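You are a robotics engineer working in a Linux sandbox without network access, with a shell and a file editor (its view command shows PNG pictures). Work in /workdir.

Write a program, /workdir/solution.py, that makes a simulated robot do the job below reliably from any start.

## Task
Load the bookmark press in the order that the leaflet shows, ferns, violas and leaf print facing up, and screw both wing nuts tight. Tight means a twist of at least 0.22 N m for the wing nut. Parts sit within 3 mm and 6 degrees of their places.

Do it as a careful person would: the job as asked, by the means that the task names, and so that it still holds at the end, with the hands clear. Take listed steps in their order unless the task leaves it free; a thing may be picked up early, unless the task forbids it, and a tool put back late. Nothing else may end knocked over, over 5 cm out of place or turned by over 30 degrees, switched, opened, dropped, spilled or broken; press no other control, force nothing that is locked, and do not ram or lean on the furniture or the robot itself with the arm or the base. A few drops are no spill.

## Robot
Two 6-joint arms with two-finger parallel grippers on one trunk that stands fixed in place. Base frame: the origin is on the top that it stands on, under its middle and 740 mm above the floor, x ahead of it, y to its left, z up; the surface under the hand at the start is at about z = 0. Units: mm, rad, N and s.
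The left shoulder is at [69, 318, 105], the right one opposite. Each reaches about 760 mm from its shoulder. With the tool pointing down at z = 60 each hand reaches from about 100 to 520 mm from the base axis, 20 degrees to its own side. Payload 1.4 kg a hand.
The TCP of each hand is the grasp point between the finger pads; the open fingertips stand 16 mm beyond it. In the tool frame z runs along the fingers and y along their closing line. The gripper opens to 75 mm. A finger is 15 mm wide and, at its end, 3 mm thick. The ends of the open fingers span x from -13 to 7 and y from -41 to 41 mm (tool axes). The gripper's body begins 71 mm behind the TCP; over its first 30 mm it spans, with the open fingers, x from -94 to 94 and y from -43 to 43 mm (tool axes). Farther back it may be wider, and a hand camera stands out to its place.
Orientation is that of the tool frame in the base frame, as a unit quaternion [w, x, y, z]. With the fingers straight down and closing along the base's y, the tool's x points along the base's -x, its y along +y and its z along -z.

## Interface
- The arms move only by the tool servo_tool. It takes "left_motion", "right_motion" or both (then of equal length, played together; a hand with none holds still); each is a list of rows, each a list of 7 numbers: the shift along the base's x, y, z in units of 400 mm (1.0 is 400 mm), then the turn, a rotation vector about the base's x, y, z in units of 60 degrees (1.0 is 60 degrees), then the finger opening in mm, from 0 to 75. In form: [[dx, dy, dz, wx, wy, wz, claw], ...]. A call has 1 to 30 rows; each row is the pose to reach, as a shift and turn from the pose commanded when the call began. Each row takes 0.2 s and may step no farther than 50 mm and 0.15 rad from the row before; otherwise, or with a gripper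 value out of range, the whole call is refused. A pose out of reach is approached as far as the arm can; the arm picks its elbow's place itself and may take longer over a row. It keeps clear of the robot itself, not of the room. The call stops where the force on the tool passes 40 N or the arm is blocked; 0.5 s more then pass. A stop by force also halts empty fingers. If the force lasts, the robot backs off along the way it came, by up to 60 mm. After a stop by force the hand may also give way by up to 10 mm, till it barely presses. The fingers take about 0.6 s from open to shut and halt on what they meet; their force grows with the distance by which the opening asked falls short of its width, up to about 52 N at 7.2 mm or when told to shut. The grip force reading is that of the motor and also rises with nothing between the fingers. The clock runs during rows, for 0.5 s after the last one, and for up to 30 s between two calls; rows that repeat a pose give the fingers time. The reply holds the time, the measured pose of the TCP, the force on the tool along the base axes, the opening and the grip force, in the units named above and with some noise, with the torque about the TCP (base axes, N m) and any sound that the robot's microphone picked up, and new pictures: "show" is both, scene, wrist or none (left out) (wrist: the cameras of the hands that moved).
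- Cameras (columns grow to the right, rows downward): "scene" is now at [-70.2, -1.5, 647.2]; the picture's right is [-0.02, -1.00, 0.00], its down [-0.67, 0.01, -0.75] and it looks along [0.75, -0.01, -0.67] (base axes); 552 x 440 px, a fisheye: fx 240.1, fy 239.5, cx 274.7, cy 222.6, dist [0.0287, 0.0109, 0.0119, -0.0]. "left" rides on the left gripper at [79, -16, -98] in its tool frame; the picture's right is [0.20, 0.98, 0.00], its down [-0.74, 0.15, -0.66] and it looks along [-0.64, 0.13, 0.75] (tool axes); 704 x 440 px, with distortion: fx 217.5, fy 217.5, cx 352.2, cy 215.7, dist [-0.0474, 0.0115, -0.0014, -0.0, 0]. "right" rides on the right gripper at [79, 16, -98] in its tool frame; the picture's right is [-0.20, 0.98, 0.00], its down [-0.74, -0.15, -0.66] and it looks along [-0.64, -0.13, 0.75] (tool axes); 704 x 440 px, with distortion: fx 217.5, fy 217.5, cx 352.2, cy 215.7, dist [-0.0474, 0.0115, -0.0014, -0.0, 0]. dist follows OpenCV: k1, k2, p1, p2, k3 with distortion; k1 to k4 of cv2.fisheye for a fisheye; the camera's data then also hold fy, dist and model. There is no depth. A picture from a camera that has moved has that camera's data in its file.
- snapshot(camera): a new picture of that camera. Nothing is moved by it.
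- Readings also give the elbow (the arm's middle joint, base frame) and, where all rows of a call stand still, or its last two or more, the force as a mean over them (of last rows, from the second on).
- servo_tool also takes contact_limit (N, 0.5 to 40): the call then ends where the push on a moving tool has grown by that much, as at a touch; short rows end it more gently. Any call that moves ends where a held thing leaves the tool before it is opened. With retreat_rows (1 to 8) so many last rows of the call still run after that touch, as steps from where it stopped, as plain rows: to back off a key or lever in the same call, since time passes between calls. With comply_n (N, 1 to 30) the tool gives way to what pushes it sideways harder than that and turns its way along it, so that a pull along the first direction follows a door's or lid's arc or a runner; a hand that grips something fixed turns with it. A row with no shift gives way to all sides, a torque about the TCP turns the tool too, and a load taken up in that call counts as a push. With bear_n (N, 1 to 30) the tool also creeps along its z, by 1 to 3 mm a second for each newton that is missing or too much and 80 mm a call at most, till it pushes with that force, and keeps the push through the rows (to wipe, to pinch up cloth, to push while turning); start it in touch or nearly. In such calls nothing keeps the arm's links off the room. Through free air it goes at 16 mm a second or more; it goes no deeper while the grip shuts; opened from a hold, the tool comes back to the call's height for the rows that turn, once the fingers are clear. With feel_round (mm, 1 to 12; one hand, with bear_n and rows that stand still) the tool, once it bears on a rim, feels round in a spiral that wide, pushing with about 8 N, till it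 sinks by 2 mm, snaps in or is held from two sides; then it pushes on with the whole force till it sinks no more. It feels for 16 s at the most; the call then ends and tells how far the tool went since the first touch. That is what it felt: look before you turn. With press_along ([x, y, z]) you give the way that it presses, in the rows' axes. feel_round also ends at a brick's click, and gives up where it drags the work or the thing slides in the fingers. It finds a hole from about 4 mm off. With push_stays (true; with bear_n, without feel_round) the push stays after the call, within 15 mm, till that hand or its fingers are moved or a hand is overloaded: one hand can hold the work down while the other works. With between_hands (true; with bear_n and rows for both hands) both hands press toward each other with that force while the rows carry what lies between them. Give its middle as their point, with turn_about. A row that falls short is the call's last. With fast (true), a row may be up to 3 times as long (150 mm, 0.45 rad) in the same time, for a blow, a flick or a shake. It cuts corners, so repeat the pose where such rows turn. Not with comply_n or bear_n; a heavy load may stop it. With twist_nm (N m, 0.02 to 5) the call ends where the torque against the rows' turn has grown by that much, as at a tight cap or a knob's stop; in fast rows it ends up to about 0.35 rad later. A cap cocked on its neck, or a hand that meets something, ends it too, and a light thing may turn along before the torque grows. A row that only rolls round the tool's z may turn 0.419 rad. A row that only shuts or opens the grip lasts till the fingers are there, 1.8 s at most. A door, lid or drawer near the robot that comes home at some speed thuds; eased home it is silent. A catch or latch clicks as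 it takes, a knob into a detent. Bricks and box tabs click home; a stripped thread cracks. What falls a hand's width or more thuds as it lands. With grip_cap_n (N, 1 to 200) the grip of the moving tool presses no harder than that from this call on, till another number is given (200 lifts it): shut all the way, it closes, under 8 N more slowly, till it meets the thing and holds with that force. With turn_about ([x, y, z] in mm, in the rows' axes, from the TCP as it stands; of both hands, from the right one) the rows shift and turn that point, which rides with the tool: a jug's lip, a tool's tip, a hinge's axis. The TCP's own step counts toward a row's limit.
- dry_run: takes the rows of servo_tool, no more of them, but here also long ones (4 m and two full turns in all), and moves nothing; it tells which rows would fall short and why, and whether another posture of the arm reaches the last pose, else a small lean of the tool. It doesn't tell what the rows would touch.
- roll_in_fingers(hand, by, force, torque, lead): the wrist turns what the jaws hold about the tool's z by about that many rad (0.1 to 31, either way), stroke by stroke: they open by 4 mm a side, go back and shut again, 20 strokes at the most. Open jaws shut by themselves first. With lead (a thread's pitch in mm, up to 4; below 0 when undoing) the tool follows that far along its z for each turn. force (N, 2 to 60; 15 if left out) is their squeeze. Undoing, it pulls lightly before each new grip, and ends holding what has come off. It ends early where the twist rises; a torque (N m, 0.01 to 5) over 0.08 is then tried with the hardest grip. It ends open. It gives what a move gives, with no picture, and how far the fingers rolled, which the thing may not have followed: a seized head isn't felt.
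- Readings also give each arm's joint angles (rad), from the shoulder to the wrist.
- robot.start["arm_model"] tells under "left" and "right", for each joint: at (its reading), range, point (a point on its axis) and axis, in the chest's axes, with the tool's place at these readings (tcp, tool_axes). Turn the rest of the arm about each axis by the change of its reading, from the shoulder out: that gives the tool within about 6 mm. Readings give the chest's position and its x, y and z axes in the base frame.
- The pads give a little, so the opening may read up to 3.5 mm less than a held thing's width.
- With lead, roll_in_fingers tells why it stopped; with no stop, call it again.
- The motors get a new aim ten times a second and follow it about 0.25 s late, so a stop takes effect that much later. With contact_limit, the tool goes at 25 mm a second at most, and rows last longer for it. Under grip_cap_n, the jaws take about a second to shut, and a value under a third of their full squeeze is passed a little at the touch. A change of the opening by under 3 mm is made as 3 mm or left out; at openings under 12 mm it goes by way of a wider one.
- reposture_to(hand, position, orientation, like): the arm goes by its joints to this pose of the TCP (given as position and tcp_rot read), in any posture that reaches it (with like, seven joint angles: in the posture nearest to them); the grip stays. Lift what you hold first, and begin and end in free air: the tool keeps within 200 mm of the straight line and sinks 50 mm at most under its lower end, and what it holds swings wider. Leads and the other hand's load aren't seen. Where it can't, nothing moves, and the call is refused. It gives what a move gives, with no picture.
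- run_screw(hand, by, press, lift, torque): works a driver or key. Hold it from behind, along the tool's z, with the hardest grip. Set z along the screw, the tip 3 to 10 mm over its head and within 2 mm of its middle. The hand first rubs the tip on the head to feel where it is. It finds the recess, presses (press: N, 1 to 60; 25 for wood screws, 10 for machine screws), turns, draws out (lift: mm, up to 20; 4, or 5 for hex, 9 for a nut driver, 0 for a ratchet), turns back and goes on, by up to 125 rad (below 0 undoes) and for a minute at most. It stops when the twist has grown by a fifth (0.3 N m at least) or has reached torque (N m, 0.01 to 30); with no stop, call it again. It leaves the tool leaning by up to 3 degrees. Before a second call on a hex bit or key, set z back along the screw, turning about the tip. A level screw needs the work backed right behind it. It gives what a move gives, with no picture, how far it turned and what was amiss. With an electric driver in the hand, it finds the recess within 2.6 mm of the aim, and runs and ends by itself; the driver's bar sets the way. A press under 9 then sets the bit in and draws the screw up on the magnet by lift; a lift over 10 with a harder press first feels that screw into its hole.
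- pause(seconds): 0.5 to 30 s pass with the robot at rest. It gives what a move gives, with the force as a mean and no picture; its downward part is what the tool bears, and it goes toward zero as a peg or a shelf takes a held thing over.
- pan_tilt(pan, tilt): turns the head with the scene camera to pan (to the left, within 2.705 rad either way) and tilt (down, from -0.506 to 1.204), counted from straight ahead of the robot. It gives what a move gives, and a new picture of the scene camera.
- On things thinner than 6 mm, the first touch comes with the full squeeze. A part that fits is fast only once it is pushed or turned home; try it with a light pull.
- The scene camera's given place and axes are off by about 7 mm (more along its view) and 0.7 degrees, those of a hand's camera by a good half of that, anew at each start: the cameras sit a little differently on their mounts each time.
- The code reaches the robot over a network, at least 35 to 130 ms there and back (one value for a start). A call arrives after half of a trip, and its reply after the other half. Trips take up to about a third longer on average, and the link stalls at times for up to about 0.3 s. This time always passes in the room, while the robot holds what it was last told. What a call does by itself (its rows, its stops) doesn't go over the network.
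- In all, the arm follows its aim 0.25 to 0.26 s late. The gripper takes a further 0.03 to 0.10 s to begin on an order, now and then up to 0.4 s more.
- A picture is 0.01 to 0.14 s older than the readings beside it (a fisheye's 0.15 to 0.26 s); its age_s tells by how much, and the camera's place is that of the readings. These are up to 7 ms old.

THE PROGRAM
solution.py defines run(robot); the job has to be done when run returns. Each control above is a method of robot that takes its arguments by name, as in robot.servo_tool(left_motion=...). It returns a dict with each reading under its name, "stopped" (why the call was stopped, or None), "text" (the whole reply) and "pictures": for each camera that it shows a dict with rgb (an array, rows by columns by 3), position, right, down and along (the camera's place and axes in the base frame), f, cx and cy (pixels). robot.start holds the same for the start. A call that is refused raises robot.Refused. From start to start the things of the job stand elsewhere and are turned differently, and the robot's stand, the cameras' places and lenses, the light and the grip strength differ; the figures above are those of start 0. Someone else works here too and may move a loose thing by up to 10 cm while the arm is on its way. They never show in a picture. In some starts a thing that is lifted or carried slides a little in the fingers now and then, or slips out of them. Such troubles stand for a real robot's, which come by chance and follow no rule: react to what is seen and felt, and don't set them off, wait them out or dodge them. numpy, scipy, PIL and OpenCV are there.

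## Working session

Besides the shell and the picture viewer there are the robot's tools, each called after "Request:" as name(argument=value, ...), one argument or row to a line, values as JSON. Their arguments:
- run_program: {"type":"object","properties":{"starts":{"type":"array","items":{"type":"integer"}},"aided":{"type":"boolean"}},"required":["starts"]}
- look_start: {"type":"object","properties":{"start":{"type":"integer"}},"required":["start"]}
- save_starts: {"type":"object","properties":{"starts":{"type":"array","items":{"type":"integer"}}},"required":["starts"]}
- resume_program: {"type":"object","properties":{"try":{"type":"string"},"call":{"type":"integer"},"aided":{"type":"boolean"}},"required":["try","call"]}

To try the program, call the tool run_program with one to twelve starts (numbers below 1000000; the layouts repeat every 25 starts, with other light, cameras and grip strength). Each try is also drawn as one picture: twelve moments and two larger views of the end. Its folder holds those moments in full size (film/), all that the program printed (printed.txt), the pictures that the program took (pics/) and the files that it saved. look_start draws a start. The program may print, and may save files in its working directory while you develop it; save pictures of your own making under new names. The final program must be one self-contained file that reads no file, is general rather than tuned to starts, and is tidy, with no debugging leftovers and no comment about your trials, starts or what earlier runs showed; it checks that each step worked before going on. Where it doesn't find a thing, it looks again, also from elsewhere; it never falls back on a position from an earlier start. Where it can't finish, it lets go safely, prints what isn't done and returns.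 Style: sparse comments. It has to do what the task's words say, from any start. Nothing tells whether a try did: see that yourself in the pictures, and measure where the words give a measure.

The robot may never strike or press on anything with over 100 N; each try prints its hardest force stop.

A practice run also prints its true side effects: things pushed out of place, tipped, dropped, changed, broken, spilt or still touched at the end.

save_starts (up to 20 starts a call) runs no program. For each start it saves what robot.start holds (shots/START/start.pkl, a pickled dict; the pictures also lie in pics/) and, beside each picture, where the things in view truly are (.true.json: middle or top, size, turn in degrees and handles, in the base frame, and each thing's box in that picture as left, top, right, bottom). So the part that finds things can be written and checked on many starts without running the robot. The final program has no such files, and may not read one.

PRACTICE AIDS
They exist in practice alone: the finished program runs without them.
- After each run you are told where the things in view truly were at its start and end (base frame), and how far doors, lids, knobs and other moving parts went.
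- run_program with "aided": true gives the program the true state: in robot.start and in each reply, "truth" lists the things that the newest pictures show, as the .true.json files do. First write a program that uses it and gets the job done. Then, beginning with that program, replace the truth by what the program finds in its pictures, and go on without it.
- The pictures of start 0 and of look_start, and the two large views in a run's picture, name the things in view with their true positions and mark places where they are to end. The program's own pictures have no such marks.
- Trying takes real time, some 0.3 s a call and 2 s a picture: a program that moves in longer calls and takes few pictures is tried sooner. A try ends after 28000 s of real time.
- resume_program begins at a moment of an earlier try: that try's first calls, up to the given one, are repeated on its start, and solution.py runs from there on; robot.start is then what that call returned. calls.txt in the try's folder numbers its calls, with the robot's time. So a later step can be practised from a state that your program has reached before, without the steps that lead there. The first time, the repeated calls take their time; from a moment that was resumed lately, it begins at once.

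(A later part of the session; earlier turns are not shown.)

View /workdir/a.png

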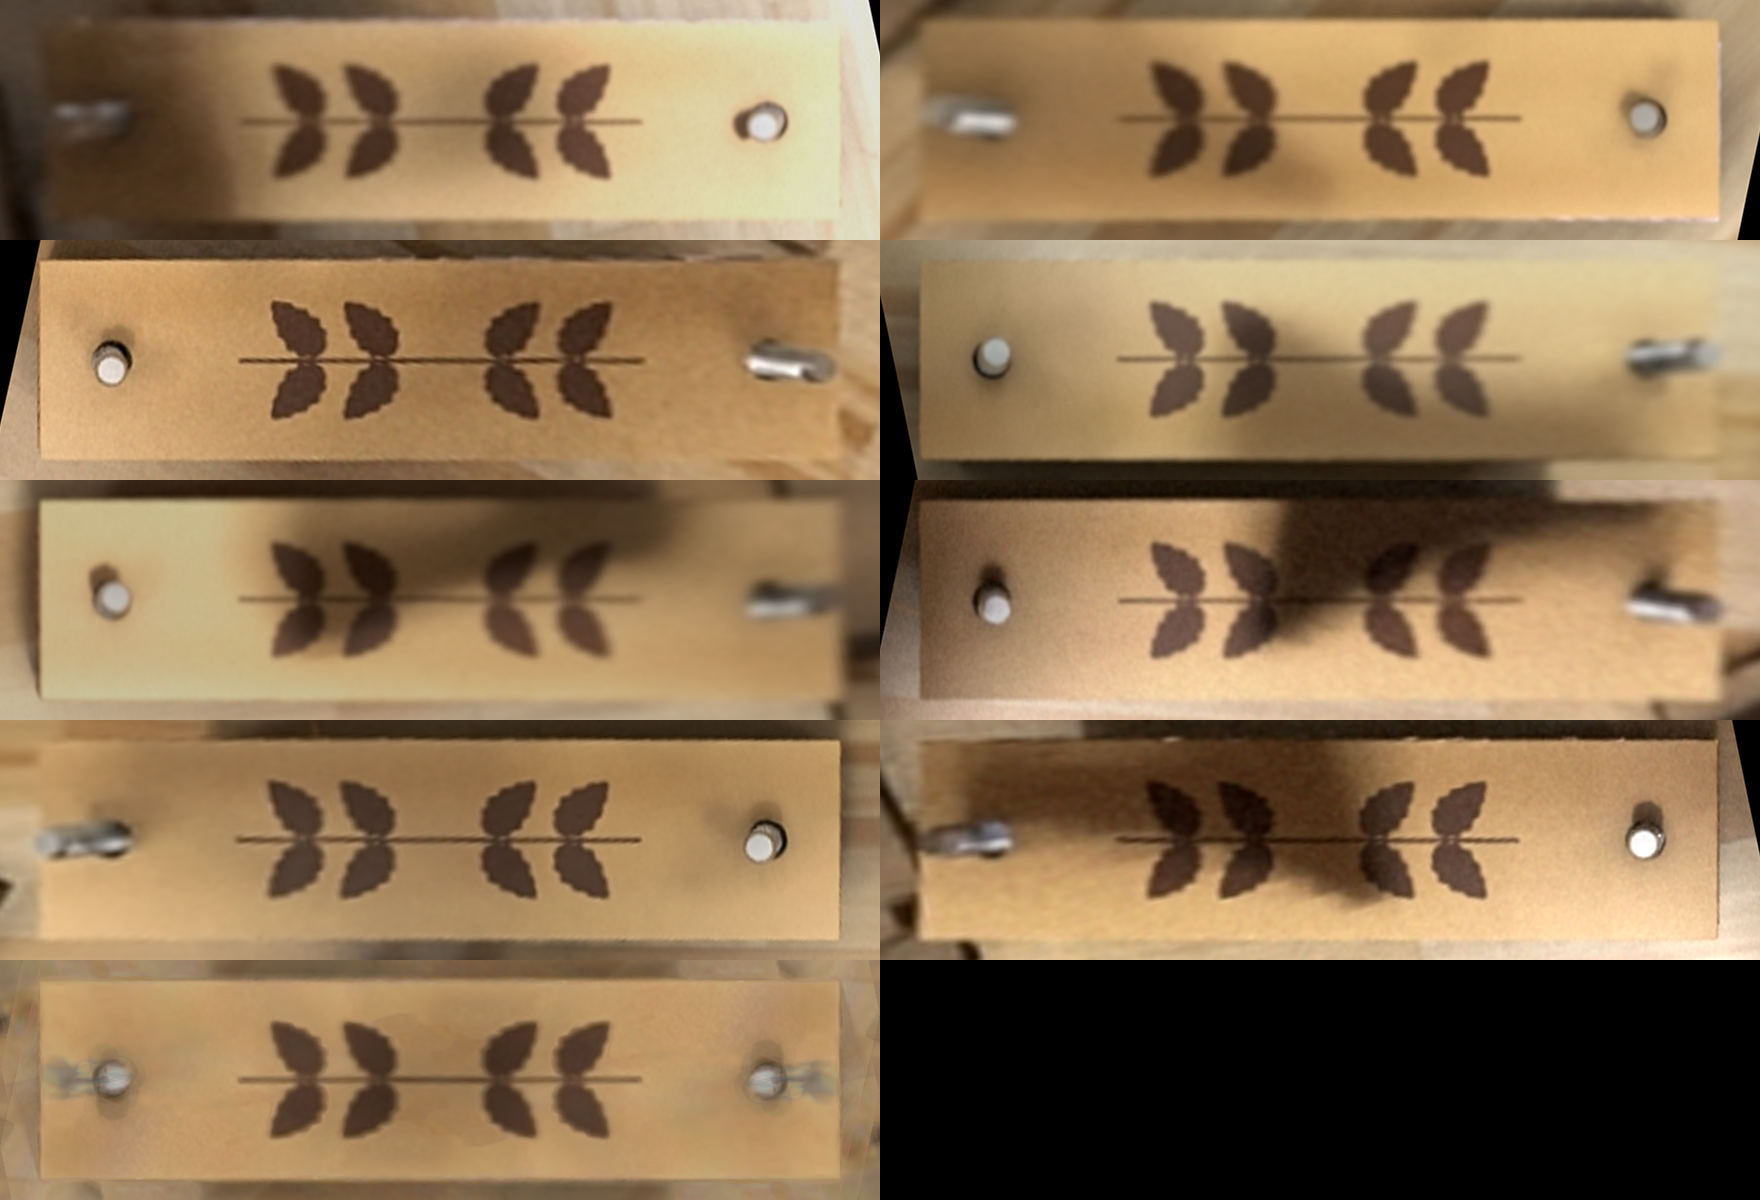

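```bash
cd /workdir && ls && wc -l src/* && cat dev/b.sh dev/build.py dev/ed.py && cat dev/lib.py
```

```text
a.png
b.png
dev
maps.png
maps.py
pics
runs
shots
solution.py
src
start0
survey.py
   177 src/a_geometry.py
   172 src/b_models.py
   200 src/c_vision.py
   183 src/d_search.py
   199 src/e_hand.py
   149 src/f_survey.py
   163 src/g_room.py
   118 src/h_watch.py
   272 src/i_find.py
   309 src/j_carry.py
   376 src/k_press.py
  2318 total
#!/bin/sh
cd /workdir && python3 dev/build.py dev/x_say.py dev/x_score.py dev/x_trace.py "$@" && python3 -c "import ast;ast.parse(open('solution.py').read())"
import sys,glob
parts=sorted(glob.glob('/workdir/src/*.py'))+sys.argv[1:]
if len(sys.argv)>1: parts.append('/workdir/dev/tail_log.py')
open('/workdir/solution.py','w').write(''.join(open(f).read() for f in parts).rstrip()+'\n')
def edit(p,*pairs):
    p='/workdir/src/'+p if '/' not in p else p;s=open(p).read()
    for a,b in zip(pairs[::2],pairs[1::2]):
        assert s.count(a)==1,(p,a,s.count(a))
        s=s.replace(a,b)
    open(p,'w').write(s)
def cut(p,a,b,new=''):
    p='/workdir/src/'+p if '/' not in p else p;s=open(p).read();assert s.count(a)==1,(a,s.count(a));i=s.index(a);j=s.index(b,i) if b else len(s)
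    open(p,'w').write(s[:i]+new+s[j:])
import glob,pickle,sys,time,json
exec(compile(''.join(open(f).read() for f in sorted(glob.glob('/workdir/src/*.py'))),'/workdir/dev/all.py','exec'))
open('/workdir/dev/all.py','w').write(''.join(open(f).read() for f in sorted(glob.glob('/workdir/src/*.py'))))
np.set_printoptions(precision=2,suppress=True,linewidth=170)
D6=np.array([1,1,1,57.3,57.3,57.3])
def load(run):
    fs=sorted(glob.glob(f'/workdir/runs/{run}/log*.part')) or [f'/workdir/runs/{run}/log.pkl']
    return pickle.loads(b''.join(open(f,'rb').read() for f in fs))
def picture(log,i,c=None):
    p=log[i][2]['pictures'];p=p[c] if c else list(p.values())[0];return dict(p,rgb=cv2.imdecode(p['rgb'],1))
def wrist(log,notes,i):
    _,camera,tool,gap,name=[v for v in notes['views'] if v[0]==i][0]
    v=View(picture(log,i),camera);v.tool=tool;v.truth=log[i][2].get('truth');v.call=i;v.name=name
    for hull in gripper_hulls(gap): v.hide(tool,hull)
    return v
class Fake:
    def __init__(s,log): s.start=log[0][2]
def cal(n):
    d=pickle.load(open(f'/workdir/dev/cal{n}.pkl','rb'));vs=[]
    for x in d['views']:
        v=View(x['lens'],x['camera']);v.tool=x['tool'];v.open=(x['open']>.5).astype(np.uint8);vs.append(v)
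    return d['truth'],d['things'],vs
def zoom(v,T,size,px=300,lines=(),gain=None):
    "virtual pinhole camera aimed at T's origin, covering size mm"
    c=v.camera[:3,3];z=unit(T[:3,3]-c);d=norm(T[:3,3]-c);x=unit(np.cross(z,Z)) if abs(z[2])<.99 else X;y=np.cross(z,x)
    g=(np.arange(px)-px/2+.5)*size/px;P=T[:3,3]+g[None,:,None]*x+g[:,None,None]*y
    w=v.project(np.eye(4),P.reshape(-1,3)).reshape(px,px,2).astype(np.float32)
    im=cv2.remap(v.rgb(0),w,None,cv2.INTER_CUBIC);im=(im*(gain or 235/np.percentile(im,99.5))).clip(0,255).astype(np.uint8)[...,::-1].copy()
    for L in lines:
        p=apply(T,L)-c;uv=np.c_[p@x,p@y]/(p@z)[:,None]*d*px/size+px/2-.5
        if len(L)>30:
            for q in uv: cv2.circle(im,tuple(q.round().astype(int)),1,(0,255,0),-1)
        else: cv2.polylines(im,[(uv*16).astype(np.int32)],False,(0,255,0),1,cv2.LINE_AA,4)
    return im
def sheet(ims,cols,out='/workdir/a.png'):
    ims=list(ims)
    while len(ims)%cols: ims.append(ims[0]*0)
    cv2.imwrite(out,np.vstack([np.hstack(ims[i:i+cols]) for i in range(0,len(ims),cols)]))
def seen(v,T): return sample(v.open,v.project(T,np.zeros((1,3))))[0]>.99 and (inv(v.camera)@T)[2,3]>20
def wire(lo,hi):
    c=box_corners(lo,hi);return [c[[0,1,3,2,0,4,5,7,6,4]],c[[1,5]],c[[3,7]],c[[2,6]]]
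def rectify(v,T,half,px,gain=None):
    g=(np.arange(px)-px/2+.5)*2*half/px;P=np.stack([*np.meshgrid(g,-g),np.zeros((px,px))],-1)
    im=cv2.remap(v.rgb(0),v.project(T,P.reshape(-1,3)).reshape(px,px,2).astype(np.float32),None,cv2.INTER_CUBIC)
    return (im*(gain or 235/np.percentile(im,99.5))).clip(0,255).astype(np.uint8)[...,::-1].copy()
def revive(run):
    log,notes=load(run);r=Fake(log);r.start=dict(r.start,pictures={c:picture(log,0,c) for c in r.start['pictures']});J=Press(r)
    for h,(e,m) in zip(J.hands,notes['hands']):
        h.errors,h.mount=e,m;h.calibrated=bool(abs(e).max()>1e-3);h.read([x[2] for x in log if 'left_position' in x[2]][-1]);h.aim=h.q.copy()
    for kind,T,present,top in notes['things']:
        t=Thing(kind,T,standing(1,1))
        if kind not in ('leaflet','rest'): J.admit(t)
        if present:
            t.top=top
            if kind=='base': t.boxes=press_boxes(top,{})
            J.add(t)
    return J,log,notes
```

```bash
cd /workdir && cat src/a_geometry.py src/b_models.py src/c_vision.py
```

```text
"""Loads the bookmark press and tightens its wing nuts. Units: mm, rad, N."""
import copy
import itertools
from collections import namedtuple
from contextlib import suppress
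from functools import lru_cache, partial

import cv2
import numpy as np
from scipy.linalg import block_diag
from scipy.sparse.csgraph import dijkstra
from scipy.spatial.distance import cdist
from scipy.spatial.transform import Rotation

DEG = np.pi / 180
X, Y, Z = np.eye(3)


class Trouble(Exception):
    """A step did not work; it may be tried again."""


# ---------------------------------------------------------------- geometry

def grid(*values):
    return np.array(list(itertools.product(*values)), float).T


def rot(vector):
    vector = np.asarray(vector, float)
    return Rotation.from_rotvec(vector.reshape(-1, 3)).as_matrix().reshape(vector.shape[:-1] + (3, 3))


def pose(position=(0, 0, 0), axes=np.eye(3)):
    position = np.asarray(position, float)
    T = np.zeros(np.broadcast_shapes(position.shape[:-1], axes.shape[:-2]) + (4, 4))
    T[..., :3, :3], T[..., :3, 3], T[..., 3, 3] = axes, position, 1
    return T


def shift(x=0., y=0., z=0.):
    return pose(np.stack(np.broadcast_arrays(x, y, z), -1))


def turn(axis, angle):
    return pose(axes=rot(np.multiply.outer(angle, axis)))


def inv(T):
    back = np.swapaxes(T[..., :3, :3], -1, -2)
    return pose(-(back @ T[..., :3, 3:])[..., 0], back)


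def exp6(step):
    step = np.asarray(step, float)
    return pose(step[..., :3], rot(step[..., 3:]))


def log6(T):
    turned = Rotation.from_matrix(T[..., :3, :3].reshape(-1, 3, 3)).as_rotvec()
    return np.concatenate([T[..., :3, 3], turned.reshape(T.shape[:-2] + (3,))], -1)


def adjoint(T):
    """Carries a small step from the frame T into the frame that T is given in."""
    axes = T[:3, :3]
    return np.block([[axes, np.cross(T[:3, 3], axes.T).T], [0 * axes, axes]])


def apply(T, points):
    return np.asarray(points, float) @ np.swapaxes(T[..., :3, :3], -1, -2) + (
        T[..., None, :3, 3] if T.ndim > 2 else T[:3, 3])


def norm(vectors):
    return np.linalg.norm(vectors, axis=-1)


def unit(vectors):
    return vectors / (norm(vectors)[..., None] + 1e-12)


def wrap(angle, period=2 * np.pi):
    return (angle + period / 2) % period - period / 2


def level(x, y, z, yaw):
    return shift(x, y, z) @ turn(Z, yaw)


def yaw_of(T):
    return np.arctan2(T[..., 1, 0], T[..., 0, 0])


def between(A, B, parts):
    turned = log6(pose(axes=B[:3, :3] @ A[:3, :3].T))[3:]
    parts = np.asarray(parts, float)[:, None]
    return pose(A[:3, 3] + parts * (B[:3, 3] - A[:3, 3]), rot(parts * turned) @ A[:3, :3])


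DOWN = turn(Y, np.pi)


def downward(yaw=0., pitch=0., lean=0.):
    """Tool axes with the fingers down and the camera looking toward yaw; pitch raises the camera's side."""
    return turn(Z, yaw) @ turn(X, lean) @ turn(Y, pitch) @ DOWN


# ---------------------------------------------------------------- kinematics

SHOULDER_OUT, UPPER_ARM, FOREARM, FOREARM_BEND, WRIST_LINK = 20., 264., 252.25, .24, 74.
WRIST_TO_TCP = np.array([44., 0., 166.3])
LOWEST = np.array([-2.5, -1.536, .45, -1.536, .3, -2.059])
HIGHEST = np.array([2.5, 2.059, 3.054, 1.536, 2.84, 2.059])
STIFFNESS = np.array([80, 80, 80, 10, 10, 10]) * 1000.


def forward(q, foot):
    """Tool poses and the points shoulder, elbow, forearm's end and wrist for joint angles q."""
    out = np.stack([np.cos(q[..., 0]), np.sin(q[..., 0]), 0 * q[..., 0]], -1)
    pitches = np.cumsum(q[..., 1:4], -1)
    points = [foot + SHOULDER_OUT * out]
    for length, pitch in zip((UPPER_ARM, FOREARM, WRIST_LINK), np.moveaxis(pitches - [0, FOREARM_BEND, 0], -1, 0)):
        points.append(points[-1] + length * (np.sin(pitch)[..., None] * out + np.cos(pitch)[..., None] * Z))
    axes = (rot(q[..., :1] * Z) @ rot(pitches[..., 2:] * Y) @ rot((q[..., 4:5] - np.pi / 2) * X)
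            @ rot(q[..., 5:] * Z))
    return pose(points[-1] + axes @ WRIST_TO_TCP, axes), np.stack(points, -2)


def inverse(T, foot):
    axes = T[..., :3, :3]
    wrist = T[..., :3, 3] - axes @ WRIST_TO_TCP - foot
    heading = np.arctan2(wrist[..., 1], wrist[..., 0])
    local = rot(-heading[..., None] * Z) @ axes
    pitch = np.arctan2(local[..., 0, 2], local[..., 2, 2]) % (2 * np.pi)
    swing = np.arccos(np.clip(local[..., 1, 2], -1, 1))
    roll = np.arctan2(local[..., 1, 0], local[..., 1, 1])
    out = norm(wrist[..., :2]) - SHOULDER_OUT - WRIST_LINK * np.sin(pitch)
    up = wrist[..., 2] - WRIST_LINK * np.cos(pitch)
    bend = np.arccos(np.clip((out ** 2 + up ** 2 - UPPER_ARM ** 2 - FOREARM ** 2) / (2 * UPPER_ARM * FOREARM), -1, 1))
    lift = np.arctan2(out, up) - np.arctan2(FOREARM * np.sin(bend), UPPER_ARM + FOREARM * np.cos(bend))
    elbow = bend + FOREARM_BEND
    return np.stack([heading, lift, elbow, pitch - lift - elbow, swing, roll], -1)


def joint_room(q):
    return np.minimum(q - LOWEST, HIGHEST - q).min(-1)


# Errors of an arm: joint zeros, place and tilt of its foot, seat of the gripper, sag at three joints, camera seat.
ERROR_SPREAD = np.r_[np.array([1, .7, .7, 2.5, 2, 3]) * DEG, 9, 4, 2.5, .5 * DEG, .7 * DEG, .7, .7, 1, [.25 * DEG] * 3,
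                     [.25 * DEG] * 3, .2, .2, .2, [.25 * DEG] * 3]
SAG, PLAY = np.array([.3, .75, .55]) * DEG, .1 * DEG


def joint_errors(q, slack, errors):
    extra, sag = np.zeros(q.shape) + errors[:6], SAG + errors[17:20]
    extra[..., 0] += slack * PLAY
    extra[..., 1] += sag[0] * np.sin(q[..., 1])
    extra[..., 3] += sag[1] * np.sin(q[..., 1:4].sum(-1))
    extra[..., 4] += sag[2] * np.cos(q[..., 4])
    return extra


def foot_error(foot, errors):
    return pose(foot + errors[6:9], rot(np.r_[errors[9:11], 0])) @ pose(-foot)


def true_tool(q, slack, foot, errors):
    return foot_error(foot, errors) @ forward(q + joint_errors(q, slack, errors), foot)[0] @ exp6(errors[11:17])


def joints_for(T, foot, errors):
    q = inverse(inv(foot_error(foot, errors)) @ T @ inv(exp6(errors[11:17])), foot)
    return q - joint_errors(q - joint_errors(q, 0, errors), 0, errors)


# ---------------------------------------------------------------- shapes of the things

PLATE = np.array([100., 25.])
STUD_X, STUD_RADIUS, STUD_TOP, HOLE_RADIUS, BASE_TOP, REST_TOP = 82., 4., 58., 4.7, 18., 16.
WASHER_RADIUS, WASHER_HOLE, WASHER_THICK, WASHER_X, WASHER_TOP, BOARD_TOP = 12., 4.5, 2., 22., 20., 8.
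HUB_RADIUS, BORE_RADIUS, HUB_HEIGHT, WING_THICK, WING_WIDEST, NUT_HEIGHT = 8.3, 4.2, 10., 3., 13.5, 21.
WING_SPAN, PITCH = 38.6, 1.25
NUT_TILTS, HUB_LEVELS = np.array([0, 90, 123]) * DEG, (5., 8.4, 9.7)  # standing, lying, tipped onto its wings
WING = np.array([(8.3, 2.7), (12.3, 3.5), (18.8, 9.8), (19.9, 13.5), (18.7, 19), (16.8, 20.8), (11.6, 20.3),
                 (7.4, 10.3)])
THICKNESS = {'fern': 4., 'viola': 4., 'spacer': 4., 'top': 12.}
WASHER_SEATS = shift((-WASHER_X, WASHER_X), 0, WASHER_TOP)
LEAFLET = np.array([210., 148.5])
LEAFLET_LEAN = turn(X, 63 * DEG) @ shift(y=LEAFLET[1])
TIP = 15.7
FINGER_OUTLINE = np.array([(-35.8, 0, -25), (-6.4, 0, 14.5), (4.7, 0, 15), (6.7, 2.1, TIP), (6.75, 7.3, -12.8),
                           (6.6, 23, -50)])


def edge_rows(points, along, outward, darker=0., weight=1.):
    """Edge samples: point, direction, the way out of the face, whether the face is the darker side, weight."""
    rows = np.zeros((len(points), 11))
    rows[:, :3], rows[:, 3:6], rows[:, 6:9], rows[:, 9], rows[:, 10] = points, along, outward, darker, weight
    return rows


def segment(a, b, outward, count, **kind):
    a, b = np.asarray(a, float), np.asarray(b, float)
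    return edge_rows(a + np.outer((np.arange(count) + .5) / count, b - a), unit(b - a), outward, **kind)


def ring(centre, radius, count, **kind):
    angles = np.arange(count) * 2 * np.pi / count
    out = np.c_[np.cos(angles), np.sin(angles), 0 * angles]
    return edge_rows(centre + radius * out, np.cross(Z, out), out, **kind)


def slab_edges(half, top, bottom, eye, step=5., **kind):
    rows = []
    for (normal, along, reach, length), side in itertools.product(((X, Y, *half), (Y, X, *half[::-1])), (1, -1)):
        middle, count = side * reach * normal, max(12, int(2 * length / step))
        facing = side * eye @ normal > reach + 5
        for z in (top, bottom) if facing and top - bottom > 5 else (top,):
            rows.append(segment(middle - length * along + z * Z, middle + length * along + z * Z, side * normal,
                                count, **(dict(weight=.6) if facing else kind)))
    return rows


def cylinder_sides(centre, radius, low, high, eye, count, **kind):
    toward = (eye - centre) * [1, 1, 0]
    if norm(toward) < radius + 6:
        return []
    back = radius / norm(toward)
    normals = [back * unit(toward) + side * np.sqrt(1 - back ** 2) * np.cross(Z, unit(toward)) for side in (1, -1)]
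    return [segment(centre + radius * n + low * Z, centre + radius * n + high * Z, n, count, **kind) for n in normals]


def far_half(rows, eye, share=0.):
    return rows[(rows[:, 6:9] * unit(eye - rows[:, :3])).sum(1) < share]


def plate_edges(thickness):
    def edges(eye):
        holes = [ring(side * STUD_X * X, HOLE_RADIUS, 16, darker=.6, weight=1.3) for side in (1, -1)]
        return np.vstack(slab_edges(PLATE, 0, -thickness, eye) + holes)
    return edges


def stud_edges(side, low, eye):
    centre = side * STUD_X * X
    count = int(np.clip((STUD_TOP - low) / 3, 6, 12))
    return cylinder_sides(centre, STUD_RADIUS - .2, low + 1, STUD_TOP - 1, eye, count, weight=1.3) + [
        far_half(ring(centre + (STUD_TOP - .3) * Z, STUD_RADIUS - .3, 16, weight=1.3), eye, .1)]


def press_edges(height, nuts=()):
    def edges(eye):
        slab, marks = np.vstack(slab_edges(PLATE, height - .3, 0, eye, darker=.6 * (height == BASE_TOP))), []
        for side in (1, -1):
            if side in nuts:
                seat = np.array([side * STUD_X, 0, height])
                sight = slab[:, None, :3] + np.arange(0, 70, 5)[:, None] * unit(eye - slab[:, :3])[:, None] - seat
                slab = slab[~((norm(sight[..., :2]) < 21) & (abs(sight[..., 2] - 18) < 14)).any(1)]
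                marks.append(far_half(ring(seat, WASHER_RADIUS, 36, weight=1.5), 2 * seat - eye, .1))
            else:
                marks += stud_edges(side, height, eye)
        return np.vstack([slab] + marks)
    return edges


def washer_edges(eye):
    return np.vstack([ring(0 * Z, WASHER_RADIUS, 32), ring(0 * Z, WASHER_HOLE, 12, weight=.7)])


def board_edges(eye):
    return np.vstack(slab_edges((95., 25.), BOARD_TOP, 0, eye, darker=.4))


def nut_edges(eye):
    rows = cylinder_sides(0 * Z, HUB_RADIUS, 0, HUB_HEIGHT, eye, 6)
    for z, seen in ((0, eye[2] < 0), (HUB_HEIGHT, eye[2] > HUB_HEIGHT)):
        rim = ring(z * Z, HUB_RADIUS, 24)
        if not seen:
            rim = rim[(rim[:, 6:9] * (eye - rim[:, :3])).sum(1) > 0]
        rows += [rim, ring(z * Z, BORE_RADIUS, 14)] if seen else [rim]
    for side, (a, b) in itertools.product((1, -1), zip(WING[:-1], WING[1:])):
        a, b = np.array([side * a[0], 0, a[1]]), np.array([side * b[0], 0, b[1]])
        outward = side * np.cross(Y, unit(b - a))
        face = np.sign(eye[1]) * (-1 if outward @ (eye - a) > 0 else 1) * WING_THICK / 2 * Y
        rows.append(segment(a + face, b + face, outward, max(2, int(norm(b - a) / 1.6))))
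    rows = np.vstack(rows)
    sight = rows[:, None, :3] + np.arange(1.5, 36, 1.5)[:, None] * unit(eye - rows[:, :3])[:, None]
    return rows[~in_nut(sight, -.4).any(1)]


def in_nut(points, margin=0.):
    x, y, z = np.moveaxis(points, -1, 0)
    hub = (np.hypot(x, y) < HUB_RADIUS + margin) & (abs(z - HUB_HEIGHT / 2) < HUB_HEIGHT / 2 + margin)
    wing = abs(y) < WING_THICK / 2 + margin
    for a, b in zip(WING, np.roll(WING, -1, 0)):
        along = unit(b - a)
        wing &= (abs(x) - a[0]) * along[1] - (z - a[1]) * along[0] < margin
    return hub | wing


NUT_BODY = np.vstack([ring(z * Z, HUB_RADIUS - 1, 8)[:, :3] for z in (1, 5, 9)] + [
    np.insert(WING + inward * (WING.mean(0) - WING), 1, 0, 1) * [side, 1, 1] for side in (1, -1) for inward in (.12, .5)])


def leaflet_edges(eye):
    return np.vstack(slab_edges(LEAFLET, 0, 0, eye, step=10.))


def finger_edges(gap):
    rows = []
    for side in (1, -1):
        corners = FINGER_OUTLINE * [1, side, 1] + side * gap / 2 * Y
        for i, (count, outward) in enumerate(((12, -X), (5, Z), (2, Z), (9, side * Y), (7, side * Y))):
            rows.append(segment(corners[i], corners[i + 1], outward, count, darker=1.))
    return lambda eye: np.vstack(rows)


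def box_corners(low, high):
    return np.array(list(itertools.product(*zip(low, high))), float)


def gripper_hulls(gap):
    hulls = [box_corners((-60, -50, -105), (8, 50, -77))]
    for side in (1, -1):
        tip = np.vstack([FINGER_OUTLINE[1:5], (-27, 0, -13), (-27, 7, -13)])
        root = np.vstack([tip[3:], (7, 0, -13), (7, 24, -52), (7, 0, -70), (7, 24, -76), (-70, 0, -70), (-70, 24, -70)])
        hulls += [part * [1, side, 1] + side * gap / 2 * Y for part in (tip, root)]
    return hulls + [box_corners((-20, gap / 2 - 40, -80), (7, gap / 2 + 24, -68))]


def press_boxes(height, nuts=()):
    studs = [((x - 4, -4, 0), (x + 4, 4, STUD_TOP)) for x in (-STUD_X, STUD_X)]
    return [((-100, -25, 0), (100, 25, height))] + studs + [
        ((side * STUD_X - 20, -20, height), (side * STUD_X + 20, 20, STUD_TOP + NUT_HEIGHT)) for side in nuts]


SHAPES = {kind: (plate_edges(thick), [((-100, -25, -thick), (100, 25, 0))]) for kind, thick in THICKNESS.items()}
SHAPES.update(
    base=(press_edges(BASE_TOP), press_boxes(BASE_TOP)),
    board=(board_edges, [((-95, -25, 0), (95, 25, BOARD_TOP))] + [
        ((x - 4, -4, 0), (x + 4, 4, 22)) for x in (-75, -WASHER_X, WASHER_X, 75)]),
    washer=(washer_edges, [((-12, -12, -WASHER_THICK), (12, 12, 0))]),
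    nut=(nut_edges, [((-8, -8, 0), (8, 8, HUB_HEIGHT)), ((-20, -1.5, 4), (20, 1.5, NUT_HEIGHT))]),
    leaflet=(leaflet_edges, [((-218, -155, -150), (218, 156, 8))]),
    rest=(None, [((-70, -38, 0), (70, 38, 3.5))] + [((x - 4, -38, 0), (x + 4, 38, REST_TOP)) for x in (-50, 50)]))


# ---------------------------------------------------------------- pictures

def sample(image, where):
    flat = where.reshape(-1, 2).astype(np.float32)
    padded = np.pad(flat, ((0, -len(flat) % 512), (0, 0))).reshape(-1, 512, 2)
    if not len(flat):
        return np.zeros(where.shape[:-1] + image.shape[2:], image.dtype)
    values = cv2.remap(image, padded, None, cv2.INTER_LINEAR, borderMode=cv2.BORDER_REPLICATE)
    return values.reshape((-1,) + image.shape[2:])[:len(flat)].reshape(where.shape[:-1] + image.shape[2:])


def blur(image, sigma):
    return cv2.GaussianBlur(image, (0, 0), sigma)


def edge_field(rgb, sigma=1., floor=.03):
    """Per pixel: the doubled-angle direction of the colour edge and the brightness gradient, both saturating."""
    logs = blur(np.log(rgb + 25), sigma)
    grey = logs.mean(2, keepdims=True)
    mixed = grey + 2 * (logs - grey)
    gx, gy = (cv2.Sobel(mixed, cv2.CV_32F, *d) / 8 for d in ((1, 0), (0, 1)))
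    power = (gx * gx + gy * gy).sum(2)
    scale = 1 / (power + max(floor ** 2, 6 * np.median(power)))
    return np.dstack([(gx * gx - gy * gy).sum(2) * scale, 2 * (gx * gy).sum(2) * scale,
                      gx.mean(2) * np.sqrt(3 * scale), gy.mean(2) * np.sqrt(3 * scale)]).astype(np.float32)


def agreement(field, normals, darker):
    nx, ny = normals[..., 0], normals[..., 1]
    along = field[..., 0] * (nx * nx - ny * ny) + field[..., 1] * 2 * nx * ny
    return along + darker * np.minimum(field[..., 2] * nx + field[..., 3] * ny, 0) * 1.5


class View:
    """One picture, the pose of its camera and the part of it that is not hidden."""

    def __init__(self, picture, camera=None):
        self.lens = picture
        u, _, v = np.linalg.svd(np.c_[picture['right'], picture['down'], picture['along']])
        self.camera = pose(picture['position'], u @ v) if camera is None else camera
        self.open = np.pad(np.ones(np.subtract(picture['rgb'].shape[:2], 6), np.uint8), 3)
        self.reach = 1150 if picture['model'] == 'fisheye' else 560

    @lru_cache(12)
    def rgb(self, sigma=.6):
        rgb = self.lens['rgb'].astype(np.float32)
        return blur(rgb, sigma) if sigma else rgb

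    @lru_cache(20)
    def field(self, sigma):
        return blur(self.field(0), sigma) if sigma else edge_field(self.rgb(0))

    def shows(self, where):
        return sample(self.open, where) > 0

    def pixels(self, local):
        lens, k = self.lens, self.lens['dist']
        if lens['model'] == 'fisheye':
            across = norm(local[..., :2]) + 1e-9
            a = np.minimum(np.arctan2(across, local[..., 2]), 1.6)
            scale = a * (1 + k[0] * a ** 2 + k[1] * a ** 4 + k[2] * a ** 6 + k[3] * a ** 8) / across
            x, y = local[..., 0] * scale, local[..., 1] * scale
        else:
            u, v = (local[..., i] / np.maximum(local[..., 2], 1) for i in (0, 1))
            r2 = np.minimum(u * u + v * v, 6)
            scale = 1 + k[0] * r2 + k[1] * r2 ** 2 + k[4] * r2 ** 3
            x = u * scale + 2 * k[2] * u * v + k[3] * (r2 + 2 * u * u)
            y = v * scale + k[2] * (r2 + 2 * v * v) + 2 * k[3] * u * v
        return np.clip(np.stack([lens['cx'] + lens['f'] * x, lens['cy'] + lens['fy'] * y], -1), -5000, 5000)

    def project(self, T, points):
        return self.pixels(apply(inv(self.camera) @ T, points))

    def covers(self, points, share=1., hidden=False):
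        """Which points are near enough to be made out and, unless hidden ones count, in plain sight."""
        local = apply(inv(self.camera), points)
        near = (local[..., 2] > 20) & (norm(local) < share * self.reach)
        return near if hidden else near & self.shows(self.pixels(local))

    def hide(self, T, corners, margin=3):
        local = apply(inv(self.camera) @ T, corners)
        local = (local[:, None] + np.linspace(0, 1, 7)[:, None, None, None] * (local - local[:, None])).reshape(-1, 3)
        local = local[local[:, 2] > 5]
        if len(local) > 2:
            hull = cv2.convexHull(self.pixels(local).round().astype(np.int32))
            cv2.fillConvexPoly(self.open, hull, 0)
            cv2.polylines(self.open, [hull], True, 0, 2 * margin + 1)

    def hide_balls(self, centres, radii):
        local = apply(inv(self.camera), centres)
        ways = unit(box_corners((-1, -1, -1), (1, 1, 1)))
        ways = np.vstack([ways, np.eye(3), -np.eye(3)])
        for centre, radius in zip(local, radii):
            if centre[2] > radius:
                cv2.fillConvexPoly(self.open, cv2.convexHull(self.pixels(centre + radius * ways).astype(np.int32)), 0)

    def eye(self, T):
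        return apply(inv(T), self.camera[:3, 3])

    def outline(self, model, T):
        """The model's visible edge samples, with pixels, outward normals and their motion with the pose."""
        rows = model(self.eye(T))
        where = self.project(T, rows[:, :3])
        shown = self.shows(where)
        share = rows[shown, 10].sum() / rows[:, 10].sum()
        rows, where = rows[shown], where[shown]
        slope = np.stack([self.project(T, rows[:, :3] + .01 * axis) - where for axis in (X, Y, Z)], -1) / .01
        along = unit((slope @ rows[:, 3:6, None])[..., 0])
        normals = along[:, ::-1] * [1, -1]
        normals *= np.where((normals * (slope @ rows[:, 6:9, None])[..., 0]).sum(1) < 0, -1, 1)[:, None]
        motion = np.concatenate([slope, np.cross(rows[:, None, :3], slope)], -1)
        return rows, where, normals, motion, share

    def nearest_edges(self, where, normals, darker, reach):
        steps = np.arange(-reach - 1, reach + 1.01, .5)
        line = where[:, None] + steps[:, None] * normals[:, None]
        aside = (normals[:, ::-1] * [1, -1])[:, None]
        profile = sum(sample(self.rgb(), line + k * aside) for k in (-.8, 0, .8)) / 3
        change = profile[:, 2:] - profile[:, :-2]
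        grey = change.mean(2, keepdims=True)
        size = norm(grey + 1.5 * (change - grey))
        size *= np.where(grey[..., 0] < 0, 1 - darker[:, None], 1)
        contrast = (size / (profile[:, 1:-1].mean(2) + 30))[:, 1:-1]
        peak = (size[:, 1:-1] >= size[:, 2:]) & (size[:, 1:-1] > size[:, :-2])
        merit = peak * contrast / (contrast + .12) * np.exp(-.5 * (steps[2:-2] / (.6 * reach)) ** 2)
        i, k = np.arange(len(where)), merit.argmax(1)
        a, b, c = size[i, k], size[i, k + 1], size[i, k + 2]
        offsets = steps[k + 2] + np.clip(.25 * (a - c) / np.minimum(a - 2 * b + c, -1e-6), -.25, .25)
        return offsets, peak[i, k] * contrast[i, k] ** 2 / (contrast[i, k] ** 2 + .05 ** 2)


class Fit:
    def __init__(self, pose, information, score, share):
        self.pose, self.information, self.score, self.share = pose, information, score, share


def covariance(spread):
    spread = np.asarray(spread, float)
    return np.diag(spread ** 2) if spread.ndim == 1 else spread


def refine(view, model, T, expected, spread, reaches=(3, 2, 2, 1.5, 1.5)):
    stiffness = np.linalg.inv(covariance(spread))
    for reach in reaches:
        rows, where, normals, motion, share = view.outline(model, T)
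        if len(rows) < 8:
            return Fit(T, np.zeros((6, 6)), 0., 0.)
        offsets, strength = view.nearest_edges(where, normals, rows[:, 9], reach)
        slope = (normals[:, None] @ motion)[:, 0]
        astray, step = log6(inv(expected) @ T), np.zeros(6)
        for _ in range(4):
            weights = rows[:, 10] * strength / (1 + ((offsets - slope @ step) / (reach / 3)) ** 2) / .8 ** 2
            information = slope.T @ (weights[:, None] * slope)
            step = np.linalg.solve(information + stiffness, slope.T @ (weights * offsets) - stiffness @ astray)
        T = T @ exp6(step)
    hits = np.clip(agreement(sample(view.field(0), where), normals, rows[:, 9]), 0, 1) ** .5
    hits *= strength * np.exp(-.5 * ((offsets - slope @ step) / .8) ** 2)
    return Fit(T, information, np.average(hits, weights=rows[:, 10]), share)


def rough_poses(view, model, T, spread, count=1500, modes=5):
    """Poses within the spread whose outlines lie best on the picture's edges."""
    rows, where, normals, motion, _ = view.outline(model, T)
    if len(rows) < 8:
        return [T]
    random = np.random.default_rng(0)
    root = np.linalg.cholesky(covariance(spread))
    keep = slice(None, None, max(1, len(rows) // 70))
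    rows, where, normals, motion = rows[keep], where[keep], normals[keep], motion[keep] @ root
    across = (normals[:, None] @ motion)[:, 0]
    metric = across.T @ across / len(across)
    sizes, ways = np.linalg.eigh(metric)
    tries = np.r_[np.zeros((1, 6)), 1.2 * random.normal(size=(count, 6))]
    for sigma in (3, 2, 1.3, .8):
        if sigma > .8 and sizes.sum() < (sigma / 2) ** 2:
            continue
        moved = where + np.einsum('nij,kj->kni', motion, tries)
        merit = agreement(sample(view.field(sigma), moved), normals, rows[:, 9]) * view.shows(moved)
        merit = np.average(merit, 1, rows[:, 10]) - .004 * (tries ** 2).sum(1)
        best, order = [], tries[np.argsort(-merit)[:300]]
        while len(order) and len(best) < 2 * modes:
            best.append(order[0])
            order = order[(((order - order[0]) @ metric) * (order - order[0])).sum(1) > (.8 * sigma) ** 2]
        jitter = random.normal(size=(count // 2, 6)) * np.minimum(.4 * sigma / np.sqrt(abs(sizes) + 1e-9), .5)
        tries = np.r_[best, np.resize(best, jitter.shape) + jitter @ ways.T]
    return [T @ exp6(root @ step) for step in best[:modes]]


def locate(view, model, expected, spread):
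    """The pose near the expected one at which the model's edges best meet those in the picture."""
    stiffness = np.linalg.inv(covariance(spread))

    def merit(fit):
        astray = log6(inv(expected) @ fit.pose)
        return fit.score * min(1., fit.share / .3) - .003 * astray @ stiffness @ astray

    fits = [refine(view, model, T, expected, spread, (4, 3, 2)) for T in rough_poses(view, model, expected, spread)]
    return refine(view, model, max(fits, key=merit).pose, expected, spread, (2, 1.5, 1.5))
```

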